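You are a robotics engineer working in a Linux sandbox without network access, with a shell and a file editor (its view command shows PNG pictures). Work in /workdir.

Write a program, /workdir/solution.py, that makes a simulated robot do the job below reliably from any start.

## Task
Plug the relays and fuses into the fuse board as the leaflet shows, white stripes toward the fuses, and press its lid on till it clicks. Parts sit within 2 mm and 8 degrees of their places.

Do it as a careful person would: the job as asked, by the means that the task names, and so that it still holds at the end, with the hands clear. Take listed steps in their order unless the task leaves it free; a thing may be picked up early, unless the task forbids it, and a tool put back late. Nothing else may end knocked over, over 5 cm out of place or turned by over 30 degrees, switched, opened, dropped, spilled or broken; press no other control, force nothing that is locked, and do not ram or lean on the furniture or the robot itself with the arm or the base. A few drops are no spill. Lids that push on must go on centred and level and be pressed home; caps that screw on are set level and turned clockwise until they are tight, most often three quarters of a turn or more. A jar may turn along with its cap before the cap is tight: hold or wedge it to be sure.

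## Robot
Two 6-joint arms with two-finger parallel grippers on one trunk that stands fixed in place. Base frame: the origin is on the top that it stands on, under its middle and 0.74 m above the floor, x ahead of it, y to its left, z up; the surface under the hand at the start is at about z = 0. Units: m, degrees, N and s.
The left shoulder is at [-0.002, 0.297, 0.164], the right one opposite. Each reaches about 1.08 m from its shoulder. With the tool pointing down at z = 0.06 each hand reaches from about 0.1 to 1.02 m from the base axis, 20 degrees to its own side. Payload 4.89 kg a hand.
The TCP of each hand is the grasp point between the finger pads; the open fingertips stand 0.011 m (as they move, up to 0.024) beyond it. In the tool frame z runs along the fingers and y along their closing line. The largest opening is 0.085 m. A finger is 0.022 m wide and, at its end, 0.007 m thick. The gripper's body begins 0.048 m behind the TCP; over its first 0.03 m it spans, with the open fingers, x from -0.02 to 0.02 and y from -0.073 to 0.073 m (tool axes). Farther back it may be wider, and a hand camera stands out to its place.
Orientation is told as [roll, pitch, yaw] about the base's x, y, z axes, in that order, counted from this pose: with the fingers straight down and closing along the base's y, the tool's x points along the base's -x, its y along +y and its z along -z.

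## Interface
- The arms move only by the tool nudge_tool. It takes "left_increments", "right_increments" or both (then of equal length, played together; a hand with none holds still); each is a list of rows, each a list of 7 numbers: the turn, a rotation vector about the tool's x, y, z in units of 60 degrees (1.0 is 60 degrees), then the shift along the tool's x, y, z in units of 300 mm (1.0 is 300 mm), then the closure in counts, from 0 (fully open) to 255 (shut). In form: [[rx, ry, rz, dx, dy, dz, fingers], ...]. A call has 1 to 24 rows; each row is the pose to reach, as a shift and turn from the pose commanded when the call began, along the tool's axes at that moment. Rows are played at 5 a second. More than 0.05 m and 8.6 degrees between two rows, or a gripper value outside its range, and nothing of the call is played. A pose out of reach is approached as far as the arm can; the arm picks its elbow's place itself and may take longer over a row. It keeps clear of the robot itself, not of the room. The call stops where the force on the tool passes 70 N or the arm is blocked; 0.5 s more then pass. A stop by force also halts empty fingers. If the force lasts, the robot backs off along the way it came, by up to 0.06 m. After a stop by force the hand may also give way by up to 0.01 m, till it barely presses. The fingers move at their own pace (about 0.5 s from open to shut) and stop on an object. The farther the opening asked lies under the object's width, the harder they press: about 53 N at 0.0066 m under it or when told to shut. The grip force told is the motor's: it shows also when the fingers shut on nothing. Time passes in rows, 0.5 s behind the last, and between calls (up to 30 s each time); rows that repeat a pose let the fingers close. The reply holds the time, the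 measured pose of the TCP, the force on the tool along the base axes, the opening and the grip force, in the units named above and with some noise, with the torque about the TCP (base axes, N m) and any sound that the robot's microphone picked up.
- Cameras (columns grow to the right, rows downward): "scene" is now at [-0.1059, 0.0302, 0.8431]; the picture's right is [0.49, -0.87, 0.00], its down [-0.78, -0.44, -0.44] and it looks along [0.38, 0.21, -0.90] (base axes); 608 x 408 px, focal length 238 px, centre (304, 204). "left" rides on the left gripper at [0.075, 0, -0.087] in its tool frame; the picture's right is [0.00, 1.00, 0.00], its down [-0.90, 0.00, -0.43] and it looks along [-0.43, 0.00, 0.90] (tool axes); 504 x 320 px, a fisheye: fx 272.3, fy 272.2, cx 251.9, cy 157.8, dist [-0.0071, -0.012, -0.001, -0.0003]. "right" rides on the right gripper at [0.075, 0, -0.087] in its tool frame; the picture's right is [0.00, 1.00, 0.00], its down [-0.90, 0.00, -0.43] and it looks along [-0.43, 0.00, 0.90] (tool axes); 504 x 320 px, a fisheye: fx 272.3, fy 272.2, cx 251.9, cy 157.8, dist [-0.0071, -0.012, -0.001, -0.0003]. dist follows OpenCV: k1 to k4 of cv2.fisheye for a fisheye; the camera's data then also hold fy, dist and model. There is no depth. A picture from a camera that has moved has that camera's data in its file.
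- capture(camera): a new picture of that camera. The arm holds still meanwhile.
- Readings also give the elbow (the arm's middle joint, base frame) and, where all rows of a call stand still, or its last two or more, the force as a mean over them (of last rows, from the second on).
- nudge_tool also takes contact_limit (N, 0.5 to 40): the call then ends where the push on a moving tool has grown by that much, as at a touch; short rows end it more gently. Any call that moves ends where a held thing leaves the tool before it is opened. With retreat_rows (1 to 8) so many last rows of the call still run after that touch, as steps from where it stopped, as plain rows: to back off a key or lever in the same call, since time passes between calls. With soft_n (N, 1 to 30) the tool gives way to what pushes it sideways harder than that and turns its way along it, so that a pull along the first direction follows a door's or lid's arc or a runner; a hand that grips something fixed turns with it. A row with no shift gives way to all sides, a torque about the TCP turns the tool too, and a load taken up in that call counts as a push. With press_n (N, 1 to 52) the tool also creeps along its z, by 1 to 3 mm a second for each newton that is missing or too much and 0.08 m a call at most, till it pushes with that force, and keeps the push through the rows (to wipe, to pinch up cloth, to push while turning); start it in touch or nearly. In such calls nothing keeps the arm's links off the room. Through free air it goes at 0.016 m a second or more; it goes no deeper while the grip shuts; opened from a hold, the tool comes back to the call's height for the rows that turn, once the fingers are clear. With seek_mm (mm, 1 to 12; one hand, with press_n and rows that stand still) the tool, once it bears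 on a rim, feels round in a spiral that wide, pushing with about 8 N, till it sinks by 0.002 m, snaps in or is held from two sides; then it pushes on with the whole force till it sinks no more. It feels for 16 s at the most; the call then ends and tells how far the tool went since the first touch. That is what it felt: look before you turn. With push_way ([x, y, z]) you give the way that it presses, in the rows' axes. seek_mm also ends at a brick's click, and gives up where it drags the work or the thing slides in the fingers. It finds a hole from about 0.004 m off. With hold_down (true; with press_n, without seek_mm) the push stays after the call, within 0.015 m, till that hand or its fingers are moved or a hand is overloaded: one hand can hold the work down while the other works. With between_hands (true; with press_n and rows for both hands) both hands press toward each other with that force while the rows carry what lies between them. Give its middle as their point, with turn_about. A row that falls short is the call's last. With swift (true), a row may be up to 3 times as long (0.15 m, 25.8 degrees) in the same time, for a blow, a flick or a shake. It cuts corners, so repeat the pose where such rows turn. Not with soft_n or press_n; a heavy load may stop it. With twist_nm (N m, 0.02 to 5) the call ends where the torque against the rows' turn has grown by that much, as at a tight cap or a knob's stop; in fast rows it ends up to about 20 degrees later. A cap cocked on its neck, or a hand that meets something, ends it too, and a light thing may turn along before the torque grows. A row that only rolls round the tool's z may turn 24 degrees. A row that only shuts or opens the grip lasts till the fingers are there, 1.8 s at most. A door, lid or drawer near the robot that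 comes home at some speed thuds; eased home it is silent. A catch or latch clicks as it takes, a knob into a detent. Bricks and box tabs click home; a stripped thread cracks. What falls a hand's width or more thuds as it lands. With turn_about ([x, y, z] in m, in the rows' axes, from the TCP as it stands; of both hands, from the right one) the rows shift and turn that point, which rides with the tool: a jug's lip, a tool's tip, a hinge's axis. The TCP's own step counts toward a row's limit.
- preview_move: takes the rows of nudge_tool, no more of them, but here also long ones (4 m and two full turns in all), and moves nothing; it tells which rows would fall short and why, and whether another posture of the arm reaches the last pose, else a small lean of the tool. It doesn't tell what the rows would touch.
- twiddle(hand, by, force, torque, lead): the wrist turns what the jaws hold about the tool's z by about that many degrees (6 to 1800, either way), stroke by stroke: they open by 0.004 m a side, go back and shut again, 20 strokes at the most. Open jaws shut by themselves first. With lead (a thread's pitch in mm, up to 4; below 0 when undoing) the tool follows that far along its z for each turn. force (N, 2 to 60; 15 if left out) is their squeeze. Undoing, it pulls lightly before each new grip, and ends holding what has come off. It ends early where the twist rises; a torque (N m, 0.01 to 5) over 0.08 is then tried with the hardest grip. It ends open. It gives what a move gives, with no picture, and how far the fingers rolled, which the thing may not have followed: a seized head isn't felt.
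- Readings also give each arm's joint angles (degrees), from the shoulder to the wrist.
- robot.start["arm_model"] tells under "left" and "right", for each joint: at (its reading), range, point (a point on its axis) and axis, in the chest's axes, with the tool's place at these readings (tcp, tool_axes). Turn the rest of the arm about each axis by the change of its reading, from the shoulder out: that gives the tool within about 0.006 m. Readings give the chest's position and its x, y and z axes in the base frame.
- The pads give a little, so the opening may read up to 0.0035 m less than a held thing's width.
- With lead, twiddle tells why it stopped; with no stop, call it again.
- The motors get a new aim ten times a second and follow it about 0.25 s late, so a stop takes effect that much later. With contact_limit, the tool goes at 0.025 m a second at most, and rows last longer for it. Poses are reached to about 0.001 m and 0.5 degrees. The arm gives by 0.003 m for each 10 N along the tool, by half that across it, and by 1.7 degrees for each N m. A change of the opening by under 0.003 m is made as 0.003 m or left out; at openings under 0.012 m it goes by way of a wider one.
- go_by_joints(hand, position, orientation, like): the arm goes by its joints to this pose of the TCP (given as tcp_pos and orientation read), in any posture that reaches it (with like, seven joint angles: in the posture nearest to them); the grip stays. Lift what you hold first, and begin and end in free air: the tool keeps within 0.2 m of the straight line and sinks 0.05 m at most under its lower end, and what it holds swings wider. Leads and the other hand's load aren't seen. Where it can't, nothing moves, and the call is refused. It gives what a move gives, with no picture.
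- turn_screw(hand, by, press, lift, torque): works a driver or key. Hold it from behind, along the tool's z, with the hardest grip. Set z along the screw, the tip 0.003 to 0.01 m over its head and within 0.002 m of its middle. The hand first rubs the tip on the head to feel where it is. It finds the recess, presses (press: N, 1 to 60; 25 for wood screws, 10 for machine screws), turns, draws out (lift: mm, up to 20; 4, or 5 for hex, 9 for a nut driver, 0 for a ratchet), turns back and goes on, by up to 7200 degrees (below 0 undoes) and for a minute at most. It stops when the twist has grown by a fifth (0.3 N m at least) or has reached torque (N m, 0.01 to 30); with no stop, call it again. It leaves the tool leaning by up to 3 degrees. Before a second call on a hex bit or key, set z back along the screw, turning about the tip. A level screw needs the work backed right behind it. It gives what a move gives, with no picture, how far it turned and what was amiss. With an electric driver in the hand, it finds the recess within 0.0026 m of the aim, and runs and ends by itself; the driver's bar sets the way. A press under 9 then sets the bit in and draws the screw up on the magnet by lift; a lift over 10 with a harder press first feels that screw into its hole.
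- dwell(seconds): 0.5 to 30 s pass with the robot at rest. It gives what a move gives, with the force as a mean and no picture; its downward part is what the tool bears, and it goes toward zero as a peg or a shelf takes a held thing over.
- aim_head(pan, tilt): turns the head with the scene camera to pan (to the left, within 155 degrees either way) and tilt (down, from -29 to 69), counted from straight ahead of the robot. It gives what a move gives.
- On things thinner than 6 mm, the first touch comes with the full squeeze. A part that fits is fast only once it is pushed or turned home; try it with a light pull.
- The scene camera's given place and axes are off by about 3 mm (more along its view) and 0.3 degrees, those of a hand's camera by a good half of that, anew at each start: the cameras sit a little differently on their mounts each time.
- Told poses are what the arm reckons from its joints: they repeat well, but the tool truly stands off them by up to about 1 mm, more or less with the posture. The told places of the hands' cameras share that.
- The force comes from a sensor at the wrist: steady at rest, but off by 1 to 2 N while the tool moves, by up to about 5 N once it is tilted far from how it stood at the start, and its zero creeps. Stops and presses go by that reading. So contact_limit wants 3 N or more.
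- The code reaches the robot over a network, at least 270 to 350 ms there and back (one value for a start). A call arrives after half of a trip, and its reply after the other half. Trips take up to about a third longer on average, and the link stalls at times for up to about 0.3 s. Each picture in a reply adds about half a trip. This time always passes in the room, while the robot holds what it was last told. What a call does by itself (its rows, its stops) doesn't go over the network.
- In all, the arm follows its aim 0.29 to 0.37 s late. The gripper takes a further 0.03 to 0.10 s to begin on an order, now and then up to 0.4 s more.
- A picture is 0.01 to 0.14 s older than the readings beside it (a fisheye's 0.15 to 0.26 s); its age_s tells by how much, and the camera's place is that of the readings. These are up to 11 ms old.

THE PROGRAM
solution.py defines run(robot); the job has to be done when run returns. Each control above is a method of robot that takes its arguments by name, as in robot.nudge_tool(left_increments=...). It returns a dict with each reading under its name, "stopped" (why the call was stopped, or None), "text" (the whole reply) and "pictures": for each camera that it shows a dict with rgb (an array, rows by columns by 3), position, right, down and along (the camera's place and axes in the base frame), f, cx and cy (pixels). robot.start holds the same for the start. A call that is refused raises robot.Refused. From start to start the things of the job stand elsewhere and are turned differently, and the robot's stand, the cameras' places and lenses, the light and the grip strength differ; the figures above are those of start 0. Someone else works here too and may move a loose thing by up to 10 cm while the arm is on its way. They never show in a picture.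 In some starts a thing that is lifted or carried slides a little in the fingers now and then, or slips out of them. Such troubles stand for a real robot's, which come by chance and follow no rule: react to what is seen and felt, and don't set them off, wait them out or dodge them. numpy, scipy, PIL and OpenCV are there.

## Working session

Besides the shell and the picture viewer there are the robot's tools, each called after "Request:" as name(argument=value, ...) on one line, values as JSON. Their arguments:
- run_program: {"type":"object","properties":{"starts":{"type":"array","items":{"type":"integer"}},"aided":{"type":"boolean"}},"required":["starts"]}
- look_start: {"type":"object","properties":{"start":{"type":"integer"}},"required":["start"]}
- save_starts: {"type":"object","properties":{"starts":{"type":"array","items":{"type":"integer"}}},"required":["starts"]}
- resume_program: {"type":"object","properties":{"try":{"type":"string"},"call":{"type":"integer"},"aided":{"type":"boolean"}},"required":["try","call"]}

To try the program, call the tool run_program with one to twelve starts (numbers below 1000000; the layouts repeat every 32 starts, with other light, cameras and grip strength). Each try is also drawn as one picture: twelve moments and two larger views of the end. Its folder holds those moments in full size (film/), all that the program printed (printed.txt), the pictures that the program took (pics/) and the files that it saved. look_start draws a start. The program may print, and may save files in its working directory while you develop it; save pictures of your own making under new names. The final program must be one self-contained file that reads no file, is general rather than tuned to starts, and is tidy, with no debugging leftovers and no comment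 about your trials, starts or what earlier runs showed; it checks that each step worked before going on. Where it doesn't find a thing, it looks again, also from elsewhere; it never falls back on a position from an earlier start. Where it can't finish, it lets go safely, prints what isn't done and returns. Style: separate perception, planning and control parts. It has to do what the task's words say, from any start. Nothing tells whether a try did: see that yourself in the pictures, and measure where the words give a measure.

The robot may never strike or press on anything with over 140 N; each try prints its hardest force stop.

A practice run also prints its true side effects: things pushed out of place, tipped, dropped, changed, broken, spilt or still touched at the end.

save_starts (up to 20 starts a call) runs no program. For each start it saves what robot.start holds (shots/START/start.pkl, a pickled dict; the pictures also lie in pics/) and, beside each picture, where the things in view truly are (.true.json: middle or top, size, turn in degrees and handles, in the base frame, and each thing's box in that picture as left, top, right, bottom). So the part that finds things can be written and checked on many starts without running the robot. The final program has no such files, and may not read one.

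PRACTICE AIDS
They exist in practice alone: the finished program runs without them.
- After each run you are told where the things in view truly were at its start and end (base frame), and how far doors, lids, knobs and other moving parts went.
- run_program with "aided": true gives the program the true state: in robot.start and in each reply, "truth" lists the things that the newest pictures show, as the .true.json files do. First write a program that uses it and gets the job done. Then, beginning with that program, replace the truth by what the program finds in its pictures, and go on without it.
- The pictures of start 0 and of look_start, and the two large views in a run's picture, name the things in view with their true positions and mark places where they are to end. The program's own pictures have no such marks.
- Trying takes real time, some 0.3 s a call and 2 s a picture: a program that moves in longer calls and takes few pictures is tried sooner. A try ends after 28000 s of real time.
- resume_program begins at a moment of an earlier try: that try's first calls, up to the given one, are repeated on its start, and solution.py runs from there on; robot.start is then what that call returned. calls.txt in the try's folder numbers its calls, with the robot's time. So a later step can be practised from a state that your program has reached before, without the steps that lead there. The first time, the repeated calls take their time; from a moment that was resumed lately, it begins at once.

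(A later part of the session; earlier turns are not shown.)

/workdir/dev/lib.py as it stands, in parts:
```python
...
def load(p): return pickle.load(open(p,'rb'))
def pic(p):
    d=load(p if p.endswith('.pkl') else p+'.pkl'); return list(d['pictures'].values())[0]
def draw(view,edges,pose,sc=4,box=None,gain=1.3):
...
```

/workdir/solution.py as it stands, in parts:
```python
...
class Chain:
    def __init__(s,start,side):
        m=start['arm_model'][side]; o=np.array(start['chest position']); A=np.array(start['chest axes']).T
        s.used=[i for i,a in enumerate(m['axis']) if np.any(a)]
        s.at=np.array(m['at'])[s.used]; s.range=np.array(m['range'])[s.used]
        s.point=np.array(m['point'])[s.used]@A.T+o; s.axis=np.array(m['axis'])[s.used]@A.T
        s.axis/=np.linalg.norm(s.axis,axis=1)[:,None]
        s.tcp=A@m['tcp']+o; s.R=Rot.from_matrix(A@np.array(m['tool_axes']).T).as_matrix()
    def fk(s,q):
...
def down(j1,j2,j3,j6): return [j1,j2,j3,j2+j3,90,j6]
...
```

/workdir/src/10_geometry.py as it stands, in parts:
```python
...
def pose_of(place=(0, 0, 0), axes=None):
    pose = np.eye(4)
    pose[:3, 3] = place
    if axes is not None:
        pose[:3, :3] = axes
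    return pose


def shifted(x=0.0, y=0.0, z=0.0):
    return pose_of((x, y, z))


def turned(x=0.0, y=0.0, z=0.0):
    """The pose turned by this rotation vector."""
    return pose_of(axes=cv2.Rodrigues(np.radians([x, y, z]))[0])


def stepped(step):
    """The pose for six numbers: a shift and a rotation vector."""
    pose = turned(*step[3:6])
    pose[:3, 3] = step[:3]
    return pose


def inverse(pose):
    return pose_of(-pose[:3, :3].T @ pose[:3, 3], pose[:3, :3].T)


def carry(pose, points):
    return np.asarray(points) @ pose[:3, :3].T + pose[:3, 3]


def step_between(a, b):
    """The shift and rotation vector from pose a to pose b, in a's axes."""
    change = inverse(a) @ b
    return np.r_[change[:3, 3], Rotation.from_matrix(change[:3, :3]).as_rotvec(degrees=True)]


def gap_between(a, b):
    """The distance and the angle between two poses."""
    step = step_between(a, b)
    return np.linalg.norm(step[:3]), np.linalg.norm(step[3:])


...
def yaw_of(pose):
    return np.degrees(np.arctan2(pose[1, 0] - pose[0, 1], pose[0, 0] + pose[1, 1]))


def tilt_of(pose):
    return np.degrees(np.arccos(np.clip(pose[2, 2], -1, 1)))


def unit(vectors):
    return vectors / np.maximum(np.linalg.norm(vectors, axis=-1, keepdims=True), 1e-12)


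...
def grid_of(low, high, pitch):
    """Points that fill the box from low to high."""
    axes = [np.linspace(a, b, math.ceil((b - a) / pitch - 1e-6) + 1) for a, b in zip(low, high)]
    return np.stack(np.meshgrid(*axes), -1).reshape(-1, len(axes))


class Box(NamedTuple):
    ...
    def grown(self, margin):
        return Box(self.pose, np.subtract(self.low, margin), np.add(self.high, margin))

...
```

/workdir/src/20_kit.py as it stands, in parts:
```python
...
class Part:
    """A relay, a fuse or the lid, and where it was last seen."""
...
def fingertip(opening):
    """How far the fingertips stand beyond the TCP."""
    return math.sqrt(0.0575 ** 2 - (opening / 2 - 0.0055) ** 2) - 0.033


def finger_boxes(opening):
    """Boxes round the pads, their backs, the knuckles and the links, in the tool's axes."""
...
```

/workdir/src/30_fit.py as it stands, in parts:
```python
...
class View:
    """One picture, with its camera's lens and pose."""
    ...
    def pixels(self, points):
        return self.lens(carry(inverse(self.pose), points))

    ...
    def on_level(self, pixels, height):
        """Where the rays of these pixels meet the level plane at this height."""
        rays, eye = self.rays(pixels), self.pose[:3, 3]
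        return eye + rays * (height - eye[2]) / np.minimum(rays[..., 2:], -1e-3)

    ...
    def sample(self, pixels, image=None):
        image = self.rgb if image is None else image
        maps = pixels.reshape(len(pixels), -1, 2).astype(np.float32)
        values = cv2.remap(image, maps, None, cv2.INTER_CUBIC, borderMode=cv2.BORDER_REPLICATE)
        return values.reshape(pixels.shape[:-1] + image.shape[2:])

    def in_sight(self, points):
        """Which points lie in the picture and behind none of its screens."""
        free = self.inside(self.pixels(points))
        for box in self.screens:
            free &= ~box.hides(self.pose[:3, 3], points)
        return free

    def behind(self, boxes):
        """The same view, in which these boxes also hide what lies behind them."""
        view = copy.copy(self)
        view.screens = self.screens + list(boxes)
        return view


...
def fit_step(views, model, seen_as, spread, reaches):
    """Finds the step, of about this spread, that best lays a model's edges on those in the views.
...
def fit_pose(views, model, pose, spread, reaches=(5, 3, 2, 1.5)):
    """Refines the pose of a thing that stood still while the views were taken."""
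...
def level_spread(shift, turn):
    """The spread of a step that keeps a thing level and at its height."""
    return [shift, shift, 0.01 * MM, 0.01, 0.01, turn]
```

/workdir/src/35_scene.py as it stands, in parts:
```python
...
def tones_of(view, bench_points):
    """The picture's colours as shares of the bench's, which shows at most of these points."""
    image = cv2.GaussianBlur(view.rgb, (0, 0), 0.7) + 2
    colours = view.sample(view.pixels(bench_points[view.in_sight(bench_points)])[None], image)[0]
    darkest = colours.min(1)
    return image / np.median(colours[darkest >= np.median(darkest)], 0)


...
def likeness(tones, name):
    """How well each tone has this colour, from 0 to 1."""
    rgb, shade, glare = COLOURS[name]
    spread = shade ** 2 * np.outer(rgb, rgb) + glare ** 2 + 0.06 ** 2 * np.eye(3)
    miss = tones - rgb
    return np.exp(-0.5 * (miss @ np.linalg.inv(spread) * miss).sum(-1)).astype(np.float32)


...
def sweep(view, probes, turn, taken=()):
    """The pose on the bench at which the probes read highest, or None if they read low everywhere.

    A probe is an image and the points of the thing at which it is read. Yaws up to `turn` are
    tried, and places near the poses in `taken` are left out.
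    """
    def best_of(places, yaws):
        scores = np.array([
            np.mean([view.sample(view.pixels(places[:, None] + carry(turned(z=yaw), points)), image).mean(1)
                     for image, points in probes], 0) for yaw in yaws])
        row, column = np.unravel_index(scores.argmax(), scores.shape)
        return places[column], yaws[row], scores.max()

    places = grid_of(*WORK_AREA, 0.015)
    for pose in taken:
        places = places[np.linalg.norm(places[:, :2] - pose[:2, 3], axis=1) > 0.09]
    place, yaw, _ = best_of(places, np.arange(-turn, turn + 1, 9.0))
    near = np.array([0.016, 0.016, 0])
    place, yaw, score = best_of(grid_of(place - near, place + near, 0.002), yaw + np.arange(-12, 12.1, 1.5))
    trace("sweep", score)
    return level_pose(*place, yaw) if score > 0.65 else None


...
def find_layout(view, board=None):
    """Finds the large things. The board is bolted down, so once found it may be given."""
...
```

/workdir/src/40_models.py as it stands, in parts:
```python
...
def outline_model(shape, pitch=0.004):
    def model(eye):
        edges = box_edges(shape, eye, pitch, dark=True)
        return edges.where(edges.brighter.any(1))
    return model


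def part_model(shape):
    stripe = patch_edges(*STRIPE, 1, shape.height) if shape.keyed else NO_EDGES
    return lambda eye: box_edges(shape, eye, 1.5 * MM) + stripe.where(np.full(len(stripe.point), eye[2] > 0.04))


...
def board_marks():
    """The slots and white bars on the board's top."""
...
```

```bash
cd /workdir && sed -i 's/if score > 0.65 else None/if score > 0.6 else None/' src/35_scene.py && cat >> src/40_models.py <<'E'

def calibrate(views, board):
    """Fits the board and the hand camera's true mounting at once, from views at several turns of the hand.

    Gives the pose of the board's top, the camera's correction, and the share of the marks found.
    """
    for reaches in ((20, 12), (6, 3)):
        board = fit_pose(views, outline_model(BOARD), board, level_spread(0.01, 3), reaches).pose
    top, marks = board @ shifted(z=BOARD.height), board_marks()
    fit = fit_step(views, lambda eye: marks,
                   lambda step: [inverse(view.told @ stepped(step[6:])) @ top @ stepped(step[:6]) for view in views],
                   [5 * MM, 5 * MM, 0.01 * MM, 0.2, 0.2, 2] + [2 * MM] * 3 + [0.3] * 3, (9, 6, 4, 3, 2, 1.5))
    trace("calibrate", fit.step * np.tile([1e3, 1e3, 1e3, 1, 1, 1], 2), fit.support)
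    return top @ stepped(fit.step[:6]), stepped(fit.step[6:]), fit.support


def bench_tones(view):
    """A hand camera's picture as shares of the bench's colour."""
    rows, columns = view.rgb.shape[:2]
    return tones_of(view, view.on_level(grid_of((10, 10), (columns - 10, rows - 10), 8), 0.0))


def presence(view, tones, part):
    """How well the part's colour fills its outline in the picture and ends there, up to 1."""
    eye = carry(inverse(part.pose), view.pose[:3, 3])
    outline = outline_model(part.shape, 2 * MM)(eye)
    inside = part.box().grown(-1.2 * MM).points(part.shape.height / 5)
    around = carry(part.pose, outline.point + 2.5 * MM * outline.brighter)
    means = []
    for points in (inside, around):
        points = points[view.in_sight(points)]
        if len(points) < 8:
            return np.nan
        means.append(likeness(view.sample(view.pixels(points)[None], tones), part.colour).mean())
    return means[0] - 0.7 * means[1]


def facing_by_stripe(views, pose):
    """A standing relay's pose, turned by as many quarters as puts its white stripe where it shows."""
    x, y, length, width = STRIPE
    stripe = grid_of((x - length / 5, y - width / 2.5, RELAY.height), (x + length / 5, y + width / 2.5, RELAY.height), MM)

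    def whiteness(pose):
        points = carry(pose, stripe)
        return sum(np.percentile(view.sample(view.pixels(points)[None]).min(-1), 15) for view in views)

    return max((pose @ turned(z=quarter) for quarter in (0, 90, 180, 270)), key=whiteness)


def read_block(views, block, pose):
    """The block's exact pose and the parts that stand in it, or None if the block is not there."""
    for reaches in ((20, 12), (6, 3, 2)):
        fit = fit_pose(views, outline_model(block.shape), pose, level_spread(0.01, 3), reaches)
        pose = fit.pose
    trace("block", pose[:2, 3], yaw_of(pose), fit.support)
    if fit.support < 0.45:
        return None
    tones = [bench_tones(view) for view in views]
    scores, found = np.zeros((len(block.pockets), len(block.sockets))), {}
    for row, pocket in enumerate(block.pockets):
        seat = pose @ shifted(*pocket, block.shape.height)
        for column, socket in enumerate(block.sockets):
            part = found[row, column] = Part(socket.shape, socket.colour, seat)
            seen = [presence(view, tone, part) for view, tone in zip(views, tones)]
            scores[row, column] = np.nanmax(seen + [0])
    trace("scores", scores.round(2))
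    parts = [found[pair] for pair in zip(*linear_sum_assignment(-scores)) if scores[pair] > 0.15]
    for part in parts:
        if part.shape.keyed:
            part.pose = facing_by_stripe([view for view in views if view.in_sight(part.pose[None, :3, 3])[0]], part.pose)
    return pose, parts


def model_of(part):
    return lid_model if part.shape == LID else part_model(part.shape)


def measure(views, part, spread, reaches=(5, 3, 2, 1.5)):
    """The part's exact pose, or None if it is not about where it was."""
    fit = fit_pose(views, model_of(part), part.pose, spread, reaches)
    seen = replace(part, pose=fit.pose)
    colour = 1 if part.shape == LID else np.nanmax([presence(view, bench_tones(view), seen) for view in views] + [0])
    trace("measure", part.colour, fit.step * [1e3, 1e3, 1e3, 1, 1, 1], fit.support, fit.count, colour)
    return fit.pose if fit.support > 0.4 and colour > 0.08 else None

E
cat > src/50_plan.py <<'E'

# ----------------------------------------------------------------------------
# Planning: the arm's kinematics, clearances, routes and grips
# ----------------------------------------------------------------------------

READY = np.array([50.0, 0, 100, 100, 90, 50])
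CRUISE = 0.085


class Chain:
    """One arm's six joints, as the robot describes them."""

    def __init__(self, start, side):
        model = {key: np.array(value, float) for key, value in start["arm_model"][side].items()}
        chest = pose_of(start["chest position"], np.transpose(start["chest axes"]))
        self.used = model["axis"].any(1)
        self.zero, self.range = model["at"][self.used], model["range"][self.used]
        self.points = carry(chest, model["point"][self.used])
        self.axes = unit(model["axis"][self.used] @ chest[:3, :3].T)
        self.home = chest @ pose_of(model["tcp"], Rotation.from_matrix(model["tool_axes"].T).as_matrix())

    def links(self, angles):
        """The tool's pose, and a point on each joint's axis and its direction."""
        motion, points, axes = np.eye(4), [], []
        for point, axis, angle in zip(self.points, self.axes, angles - self.zero):
            points.append(carry(motion, point))
            axes.append(motion[:3, :3] @ axis)
            motion = motion @ shifted(*point) @ turned(*axis * angle) @ shifted(*-point)
        return motion @ self.home, np.array(points), np.array(axes)

    def solve(self, pose, angles=READY):
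        """The angles that give this pose with the elbow up and the wrist unflipped, or None."""
        for _ in range(40):
            tool, points, axes = self.links(angles)
            miss = np.r_[pose[:3, 3] - tool[:3, 3], cv2.Rodrigues(pose[:3, :3] @ tool[:3, :3].T)[0].ravel()]
            if np.abs(miss).max() < 1e-4:
                angles = np.r_[angles[:5], (angles[5] + 180) % 360 - 180]
                within = np.all((angles > self.range[:, 0] + 4) & (angles < self.range[:, 1] - 4))
                return angles if within and 15 < angles[4] < 165 else None
            slopes = np.vstack([np.cross(axes, tool[:3, 3] - points).T, axes.T])
            change = np.degrees(np.linalg.solve(slopes.T @ slopes + 1e-5 * np.eye(6), slopes.T @ miss))
            angles = angles + change * min(1, 20 / np.abs(change).max())
        return None

    def path(self, start, end, fineness=1):
        """Angles on the way from start to end, near enough to each other for a row each."""
        count = 1
        while True:
            steps = np.linspace(start, end, count + 1)
            poses = [self.links(angles)[0] for angles in steps]
            if all(rows_between(a, b, fineness) == 1 for a, b in zip(poses, poses[1:])):
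                return list(steps[1:])
            count += 1 + count // 4

    def spheres(self, angles):
        """Middles and radii of spheres that hold the arm's links, the hand's body and its camera."""
        tool, (_, shoulder, elbow, wrist, bend, flange), _ = self.links(angles)
        across = unit(bend - wrist)
        limbs = [(shoulder, elbow + 0.13 * across, 0.06), (elbow + 0.13 * across, elbow, 0.06), (elbow, wrist, 0.045),
                 (wrist - 0.015 * across, bend, 0.043), (bend, flange, 0.043),
                 (flange, carry(tool, (0, 0, -0.115)), 0.042),
                 (carry(tool, (0.03, 0, -0.12)), carry(tool, (0.075, 0, -0.1)), 0.027)]
        return (np.vstack([np.linspace(a, b, 8) for a, b, _ in limbs]), np.repeat([r for _, _, r in limbs], 8))


def rows_between(a, b, fineness=1):
    distance, angle = gap_between(a, b)
    return max(1, math.ceil(fineness * max(distance / 0.045, angle / 8)))


def straight(start, end, count):
    """Poses on the straight line from start to end."""
    step = step_between(start, end)
    return [start @ stepped(step * share) for share in np.arange(1, count + 1) / count]


def hand_points(opening, load=None):
    """Points that fill the fingers and the part they hold, in the tool's axes."""
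    points = [box.points(0.006 if index < 4 else 0.016) for index, box in enumerate(finger_boxes(opening))]
    if load is not None:
        points.append(Box(load.pose, load.shape.low - load.shape.pins * UP, load.shape.high).points(0.015))
    return np.vstack(points)


def is_clear(chain, angles, hand, obstacles):
    """Whether the arm at these angles, with these points of its hand, touches neither bench nor box."""
    if angles is None:
        return False
    points, radii = chain.spheres(angles)
    points = np.vstack([points, carry(chain.links(angles)[0], hand)])
    radii = np.r_[radii, np.zeros(len(hand))]
    return (points[:, 2] > radii).all() and all((box.distance(points) > radii).all() for box in obstacles)


def lifted(pose, hand):
    """The pose, raised till the hand and its load are above all that lies on the bench."""
    return shifted(z=max(0, CRUISE - carry(pose, hand)[:, 2].min())) @ pose


def routes(chain, start, goal, hand, obstacles, hub):
    """Clear paths of poses from start to goal: up, across, if need be by way of the hub, and down."""
    ends = [chain.solve(pose) for pose in (start, lifted(start, hand), lifted(goal, hand), goal)]
    if any(angles is None for angles in ends):
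        return
    for height in (None, 0.15, 0.28):
        stops = list(ends)
        if height is not None:
            middle = chain.links((ends[1] + ends[2]) / 2)[0]
            stops.insert(2, chain.solve(pose_of(hub + height * UP, middle[:3, :3])))
        if any(angles is None for angles in stops):
            continue
        legs = [(a, b) for a, b in zip(stops, stops[1:]) if np.abs(a - b).max() > 0.05]
        if all(is_clear(chain, angles, hand, obstacles) for a, b in legs for angles in chain.path(a, b, 2)):
            yield [chain.links(angles)[0] for a, b in legs for angles in chain.path(a, b)][:-1] + [goal]


def hold_on(shape, lean, side):
    """The tool's pose on a part: across its x, leaning about it, with the camera on the one side."""
    floor = {RELAY: 8 * MM, LARGE_FUSE: 5 * MM, SMALL_FUSE: 2.5 * MM, HANDLE: 3 * MM}[shape]
    aside = np.clip(lean / 30, -1, 1) * max(0, 8 * MM - shape.width / 2)
    tool = (shifted(z=(floor + shape.height) / 2) @ turned(x=lean) @ shifted(y=aside)
            @ turned(z=90 * side) @ pose_of(axes=FINGERS_DOWN))
    lowest = carry(tool, [(x, 0, fingertip(shape.length)) for x in (-0.011, 0.011)])[:, 2].min()
    return tool @ shifted(z=(floor - lowest) / tool[2, 2])


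def holds_on(part, base):
    """Ways to hold a standing part, the best first: upright, with the camera toward the arm's base."""
    shape, seat = (HANDLE, shifted(z=LID.height)) if part.shape == LID else (part.shape, np.eye(4))
    near = -1 if carry(inverse(part.pose), base)[1] > 0 else 1
    ways = sorted(itertools.product((0, 8, -8, 16, -16, 24, -24, 32, -32), (near, -near)),
                  key=lambda way: abs(way[0]) + 28 * (way[1] != near))
    return [seat @ hold_on(shape, lean, side) for lean, side in ways]


def view_pose(point, yaw, distance, lean=0.0):
    """The tool's pose from which its camera sees this point well, from about this far under the TCP."""
    return shifted(*point) @ turned(z=yaw) @ pose_of(axes=FINGERS_DOWN) @ turned(y=lean) @ shifted(-0.015, 0, -distance)


def views_of(point, yaws, distance):
    """Poses from which to look at a point, the best first."""
    return [view_pose(point, yaw, distance + extra, lean)
            for extra in (0, 0.04) for lean in (0, 15, -15, 28, -28) for yaw in yaws]

E
cat > src/60_arm.py <<'E'

# ----------------------------------------------------------------------------
# Control: one arm
# ----------------------------------------------------------------------------

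WIDE_OPEN = 0.085
GIVE = 0.37 * MM
FOLDED = np.array([50.0, 0, 25, 25, 90, 50])
PARKED = np.array([90.0, 0, 25, 25, 90, 90])


class Trouble(Exception):
    """A step did not come out as it should."""


class Arm:
    """Moves one arm, and keeps what is known of it: its readings, its aim, its load and its camera."""

    def __init__(self, robot, side):
        self.robot, self.side = robot, side
        self.chain = Chain(robot.start, side)
        self.base = self.chain.points[0]
        self.inward = 90 if side == "right" else -90
        self.read(robot.start)
        self.aim, self.closure = self.pose, 0.0
        self.load = None
        self.correction, self.board = np.eye(4), None

    def read(self, reply):
        turn = Rotation.from_euler("xyz", reply[self.side + "_orientation"], degrees=True)
        self.pose = pose_of(reply[self.side + "_tcp_pos"], turn.as_matrix() @ FINGERS_DOWN)
        self.angles = np.array(reply[self.side + "_joint angles"])[self.chain.used]
        self.force = np.array(reply.get(self.side + "_mean force", reply[self.side + "_wrist_force"]))
        self.opening = reply[self.side + "_gripper_width"]

    def rows(self, poses):
        steps = [step_between(self.aim, pose) for pose in poses]
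        return {self.side + "_increments": [[*map(float, np.r_[step[3:] / 60, step[:3] / 0.3]), self.closure]
                                            for step in steps]}

    def play(self, poses, **options):
        """Plays one call's rows and gives the reply."""
        reply = self.robot.nudge_tool(**self.rows(poses), **options)
        self.read(reply)
        self.aim = self.pose if reply["stopped"] or "press_n" in options else poses[-1]
        return reply

    def follow(self, poses, **options):
        """Goes along the poses through free air and comes to rest."""
        poses = poses + poses[-1:] * 2
        for first in range(0, len(poses), 24):
            stopped = self.play(poses[first:first + 24], **options)["stopped"]
            distance, angle = gap_between(self.aim, self.pose)
            if stopped or distance > 0.006 or angle > 2:
                self.aim = self.pose
                raise Trouble(f"the {self.side} arm did not get there: {stopped or 'it fell short'}")
        self.aim = self.aim @ stepped(0.3 * step_between(self.aim, self.pose))

    def slide(self, goal, pace=0.045, **options):
        """Goes straight to the goal, by at most `pace` a row."""
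        count = max(rows_between(self.aim, goal), math.ceil(gap_between(self.aim, goal)[0] / pace))
        self.follow(straight(self.aim, goal, count), **options)

    def rise(self, height, pace=0.045):
        self.slide(shifted(z=height) @ self.aim, pace)

    def settle(self, goal, **options):
        """Goes to the goal and takes out what is left of the miss across."""
        self.slide(goal, **options)
        for _ in range(3):
            miss = goal[:3, 3] - self.pose[:3, 3]
            trace("settle", miss * 1e3)
            if np.linalg.norm(miss[:2]) < 0.4 * MM:
                break
            self.play([shifted(*0.7 * miss[:2]) @ self.aim] * 3)

    def swing(self, *stops):
        """Goes through these joint angles."""
        stops = [self.chain.solve(self.aim, self.angles), *stops]
        self.follow([self.chain.links(angles)[0] for a, b in zip(stops, stops[1:]) for angles in self.chain.path(a, b)])

    def reaches(self, poses):
        """Whether the robot expects to get along these poses without meeting itself."""
        some = poses[::-1][::math.ceil(len(poses) / 24)][::-1]
        try:
            return "every row is in reach" in self.robot.preview_move(**self.rows(some))["text"]
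        except self.robot.Refused:
            return False

    def set_opening(self, opening):
        closure = float(np.clip(255 * (1 - opening / WIDE_OPEN), 0, 255))
        if closure != self.closure:
            self.closure = closure
            self.play([self.aim] * 3)

    def look(self):
        """A picture from the hand's camera, in which the fingers screen what is behind them."""
        picture = self.robot.capture(camera=self.side)["pictures"][self.side]
        return View(picture, self.correction, [box.grown(MM).at(self.pose) for box in finger_boxes(self.opening)])

    def stow(self):
        """From its start pose, folds the arm away over the things on the bench."""
        self.rise(max(0, 0.42 - self.aim[2, 3]))
        self.swing(np.r_[self.angles[0], FOLDED[1:5], self.angles[0]], PARKED)

    def push(self, goal, force):
        """Bears down toward the goal so as to press with this force once there. Gives the reply."""
        below = shifted(z=-force * GIVE) @ goal
        return self.play(straight(self.aim, below, math.ceil(gap_between(self.aim, below)[0] / 0.002 + 1e-6)) + [below] * 2)

    def ease(self):
        """Takes the push off."""
        self.play([shifted(z=self.pose[2, 3] - self.aim[2, 3]) @ self.aim] * 3)

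E
cat > src/70_job.py <<'E'

# ----------------------------------------------------------------------------
# The job
# ----------------------------------------------------------------------------

MAST_FOOT = Box(np.eye(4), np.array([-0.05, -0.03, 0]), np.array([0.08, 0.03, 0.115]))


class Job:
    def __init__(self, robot):
        self.robot = robot
        self.arms = {side: Arm(robot, side) for side in ("left", "right")}
        self.arm = None
        self.layout = None
        self.loose = []
        self.seated = {}
        self.lid = None

    # -- What stands where

    def survey(self):
        """Parks the arm and finds the large things with the scene camera."""
        self.park()
        board = None if self.layout is None else self.layout.board
        view = View(self.robot.capture(camera="scene")["pictures"]["scene"])
        self.layout = find_layout(view, board)
        self.lid = Part(LID, "lid", self.layout.lid)

    def parts(self):
        return self.loose + list(self.seated.values())

    def obstacles(self, but=None):
        layout = self.layout
        slope = LEAFLET_FACE[3] - LEAFLET_FACE[0]
        face = layout.leaflet @ shifted(LEAFLET_FACE[0, 0]) @ turned(y=np.degrees(np.arctan2(slope[0], slope[2])))
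        boxes = [MAST_FOOT, BOARD.box(layout.board), Box(shifted(y=layout.wall), (-2, -1, -1), (2, 0.005, 2)),
                 Box(face, (0, -0.21, 0), (0.1, 0.21, np.linalg.norm(slope))).grown(0.015)]
        boxes += [block.shape.box(pose) for block, pose in layout.blocks.items()]
        boxes += [part.box().grown(MM) for part in self.parts() if part is not but]
        if self.lid is not but:
            boxes += [self.lid.box().grown(0.004), HANDLE.box(self.lid.pose @ shifted(z=LID.height)).grown(0.006)]
        return boxes

    # -- Getting about

    def route(self, goal, opening, then=(), but=None):
        """A clear path for the working arm to the goal, from which it also reaches `then`; or None."""
        arm = self.arm
        hand = hand_points(opening, arm.load)
        hub = self.layout.board[:3, 3] + [0.02, 0, 0]
        for path in routes(arm.chain, arm.aim, goal, hand, self.obstacles(but), hub):
            if arm.reaches(path + list(then)):
                return path
        return None

    def travel(self, goal, but=None):
        path = self.route(goal, self.arm.opening, but=but)
        if path is None:
            raise Trouble("no clear way for the arm")
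        self.arm.follow(path)

    def park(self):
        if self.arm is not None:
            self.travel(self.arm.chain.links(READY)[0])
            self.arm.swing(FOLDED, PARKED)
            self.arm = None

    def use(self, side):
        """Brings this arm out, and at its first use measures the board with it."""
        if self.arm is not self.arms[side]:
            self.park()
            self.arm = self.arms[side]
            self.arm.swing(FOLDED, READY)
        if self.arm.board is None:
            self.measure_board()

    def look_from(self, poses):
        """A picture from the first of these poses that the arm can get to, or None."""
        for pose in poses:
            path = self.route(pose, self.arm.opening)
            if path is not None:
                self.arm.follow(path)
                return self.arm.look()
        return None

    def look_around(self, point, stations):
        """Pictures of a point from stations, each a turn from the arm's inward yaw and a distance."""
        self.arm.set_opening(WIDE_OPEN)
        views = [self.look_from(views_of(point, self.arm.inward + turn + np.array([0, 20, -20]), distance))
                 for turn, distance in stations]
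        views = [view for view in views if view is not None]
        if not views:
            raise Trouble("the arm can't get to where it would look from")
        return views

    def measure_board(self):
        arm = self.arm
        views = self.look_around(self.layout.board[:3, 3] + BOARD.height * UP,
                                 [(-2 * arm.inward, 0.08), (-arm.inward, 0.08), (0, 0.1), (0, 0.05)])
        top, correction, support = calibrate([view.behind(part.box().grown(MM) for part in self.seated.values())
                                              for view in views], self.layout.board)
        if support < 0.5:
            raise Trouble("the board's slots don't show where they should")
        arm.board, arm.correction = top, correction
        self.layout.board = top @ shifted(z=-BOARD.height)

    def side_for(self, pose):
        """Each arm works across the middle: on its own side it would have to fold up too far."""
        return "right" if pose[1, 3] > 0 else "left"

    # -- Finding a part

    def read_block(self, block):
        pose = self.layout.blocks[block]
        self.use(self.side_for(pose))
        views = self.look_around(pose[:3, 3] + block.shape.height * UP, [(-25, 0.12), (25, 0.1)])
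        found = read_block(views, block, pose)
        if found is None:
            raise Trouble("the block is no longer where it was")
        self.layout.blocks[block], parts = found
        self.loose = [part for part in self.loose if part.shape not in {s.shape for s in block.sockets}] + parts
        trace("parts", [(p.colour, round(p.shape.length * 1e3), p.pose[:2, 3].round(3), round(yaw_of(p.pose))) for p in parts])

    def find(self, block, socket):
        def matches():
            return [part for part in self.loose if (part.shape, part.colour) == (socket.shape, socket.colour)]
        if not matches():
            self.read_block(block)
        if not matches():
            raise Trouble("it is not in its block")
        return matches()[0]

    # -- Handling

    def pick(self, part, seat):
        """Takes a standing part in a way that also lets the arm set it down on the seat."""
        arm = self.arm
        grip = HANDLE if part.shape == LID else part.shape
        opening, above = grip.length + 0.012, shifted(z=grip.height + 0.006)
        obstacles = self.obstacles(but=part)
        for hold in holds_on(part, arm.base):
            ends = [(part.pose @ hold, opening), (seat @ hold, grip.length + 0.008)]
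            if all(is_clear(arm.chain, arm.chain.solve(pose), hand_points(width), obstacles) for pose, width in ends):
                path = self.route(above @ part.pose @ hold, max(opening, arm.opening), [part.pose @ hold])
                if path is not None:
                    break
        else:
            raise Trouble("no way to grip it")
        trace("hold", part.colour, tilt_of(hold @ pose_of(axes=FINGERS_DOWN)), yaw_of(hold @ pose_of(axes=FINGERS_DOWN)))
        arm.set_opening(opening)
        arm.follow(path)
        others = [other.box().grown(MM) for other in self.parts() if other is not part]
        if part.shape == LID:
            pose = measure([arm.look()], part, level_spread(0.008, 3), (16, 8, 4, 2, 1.5))
        else:
            pose = measure([arm.look().behind(others)], part, level_spread(0.002, 2))
        if pose is None:
            raise Trouble("it is no longer where it was")
        part.pose = pose
        if gap_between(arm.aim, above @ pose @ hold)[0] > 0.002:
            arm.slide(above @ pose @ hold)
        arm.settle(pose @ hold, contact_limit=6)
        gripped = arm.pose
        arm.set_opening(0)
        trace("width", arm.opening)
        if abs(arm.opening - grip.length) > 0.002:
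            raise Trouble("the fingers did not close on it")
        miss = step_between(inverse(hold), inverse(gripped) @ pose)
        arm.load = replace(part, pose=inverse(hold) @ stepped(miss * [0, 1, 1, 1, 0, 0]))
        if part in self.loose:
            self.loose.remove(part)
        self.feel_load()
        arm.rise(part.shape.pins + 0.006, pace=0.005)

    def feel_load(self):
        """Looks at how the part lies in the fingers."""
        arm = self.arm
        pose = measure([arm.look()], replace(arm.load, pose=arm.pose @ arm.load.pose), [0.01 * MM, 2 * MM, 2 * MM, 3, 0.01, 0.01])

    def plug(self, seat):
        """Pushes the held part home on the seat and lets go of it."""
        arm, shape = self.arm, self.arm.load.shape
        depth = -LID_SEAT if shape == LID else shape.pins
        clear = depth + (0.035 if shape == LID else 0.012)
        self.travel(shifted(z=clear) @ seat @ inverse(arm.load.pose), but=self.lid if shape == LID else None)
        self.feel_load()
        goal = seat @ inverse(arm.load.pose)
        arm.settle(shifted(z=depth + 0.002) @ goal, pace=0.008)
        for force in (-(depth - 0.0045) / GIVE, 8, 18, 28, 38, 48, 56):
            reply = arm.push(goal, force)
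            trace("push", round(force), (arm.pose[:3, 3] - goal[:3, 3]) * 1e3, arm.force, "snap" in reply["text"], reply["stopped"])
            if "snap" in reply["text"] or arm.force[2] > 50:
                break
        arm.ease()
        part, arm.load = replace(arm.load, pose=seat), None
        arm.set_opening((HANDLE if shape == LID else shape).length + 0.008)
        arm.rise(0.03, pace=0.01)
        measure([arm.look().behind(other.box().grown(MM) for other in self.parts())], part, [MM, MM, MM, 1, 1, 1])
        return part

    def fill(self, block, socket):
        part = self.find(block, socket)
        self.use(self.side_for(part.pose))
        seat = self.arm.board @ shifted(socket.x, socket.y)
        if not part.shape.keyed and part.pose[:3, 0] @ seat[:3, 0] < 0:
            part.pose = part.pose @ turned(z=180)
        self.pick(part, seat)
        self.seated[socket] = self.plug(seat)

    def close_lid(self):
        self.survey()
        self.use(self.side_for(self.lid.pose))
        seat = self.arm.board @ shifted(z=LID_SEAT)
        self.pick(self.lid, seat)
        self.lid = self.plug(seat)

    def run(self):
        self.robot.aim_head(pan=0, tilt=69)
        for arm in self.arms.values():
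            arm.stow()
        for block in (RELAY_BLOCK, FUSE_BLOCK):
            self.survey()
            for socket in block.sockets:
                trace("socket", socket.name)
                self.fill(block, socket)
        self.close_lid()
        self.park()


def run(robot):
    Job(robot).run()
E
cat > dev/tail.py <<'E'


# ---- development harness
import pickle, time, traceback
np.set_printoptions(precision=2, suppress=True, linewidth=200)
_LOG = []
_OUT = []
def trace(*what):
    _OUT.append('[%d] ' % len(_LOG) + ' '.join('%.3f' % w if isinstance(w, (float, np.floating)) and abs(w) > 0.1 else '%.4f' % w if isinstance(w, (float, np.floating)) else str(w) for w in what))
class _Recorder:
    def __init__(self, robot):
        self.robot, self.start, self.Refused = robot, robot.start, robot.Refused
    def __getattr__(self, name):
        def call(**kw):
            try:
                reply = getattr(self.robot, name)(**kw)
            except self.Refused as e:
                _LOG.append((name, kw, str(e))); trace('REFUSED', name, str(e)[:200]); raise
            kept = dict(reply)
            if kept.get('pictures'):
                kept['pictures'] = {c: dict(p, rgb=cv2.imencode('.png', p['rgb'])[1]) for c, p in kept['pictures'].items()}
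            _LOG.append((name, kw, kept))
            tail = reply['text'].split('head pan')[-1].split('\n')[1:] if 'head pan' in reply['text'] else []
            if reply['stopped'] or (tail and tail != ['heard: snap']): trace('REPLY', name, reply['stopped'], tail)
            return reply
        return call
_run = run
def run(robot):
    began = time.time()
    try:
        _run(_Recorder(robot))
    except Exception:
        _OUT.append(traceback.format_exc()); print(traceback.format_exc()[-300:])
    finally:
        pickle.dump((robot.start, _LOG), open('log.pkl', 'wb'))
        open('trace.txt', 'w').write('\n'.join(_OUT) + '\nreal %.0f s\n' % (time.time() - began))
E
cat > mk.sh <<'E'
#!/bin/sh
cd /workdir; cat src/*.py dev/tail.py $1 > solution.py; python -c "import ast;ast.parse(open('solution.py').read())"
E
chmod +x mk.sh; ./mk.sh; python - <<'E'
exec(open('/workdir/dev/lib.py').read())
import time
st=load('shots/1/start.pkl'); C=Chain(st,'right')
for sh in (RELAY,SMALL_FUSE):
  for lean in (0,16,-32):
    h=hold_on(sh,lean,1); print(lean,(carry(h,[(x,0,fingertip(sh.length)) for x in (-.011,0,.011)])*1e3).round(1).tolist(), h[:3,0])
t=time.time(); print(C.solve(view_pose((.18,0,.04),-90,.08)),C.solve(view_pose((.18,0,.04),90,.08,15)),time.time()-t)
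t=time.time(); r=next(routes(C,C.links(READY)[0],view_pose((.04,.2,.02),90,.1),hand_points(.085),[MAST_FOOT]*15,np.array([.2,0,0]))); print(len(r),len(hand_points(.085)),time.time()-t)
E
```

```text
0 [[0.0, 11.0, 8.0], [0.0, 0.0, 8.0], [-0.0, -11.0, 8.0]] [-0. -1.  0.]
16 [[0.0, 12.3, 14.1], [0.0, 1.7, 11.0], [-0.0, -8.9, 8.0]] [-0.    -0.961 -0.276]
-32 [[0.0, 7.3, 8.0], [0.0, -2.0, 13.8], [-0.0, -11.3, 19.7]] [-0.    -0.848  0.53 ]
0 [[0.0, 11.0, 2.5], [0.0, 0.0, 2.5], [-0.0, -11.0, 2.5]] [-0. -1.  0.]
16 [[0.0, 14.1, 8.6], [0.0, 3.5, 5.5], [-0.0, -7.1, 2.5]] [-0.    -0.961 -0.276]
-32 [[0.0, 3.6, 2.5], [0.0, -5.8, 8.3], [-0.0, -15.1, 14.2]] [-0.    -0.848  0.53 ]
[ 54.977  -2.625 127.911 125.285  90.006 144.976] [ 62.329  11.677 110.687 109.014  96.908 -26.861] 0.010053634643554688
14 676 0.26702213287353516
```

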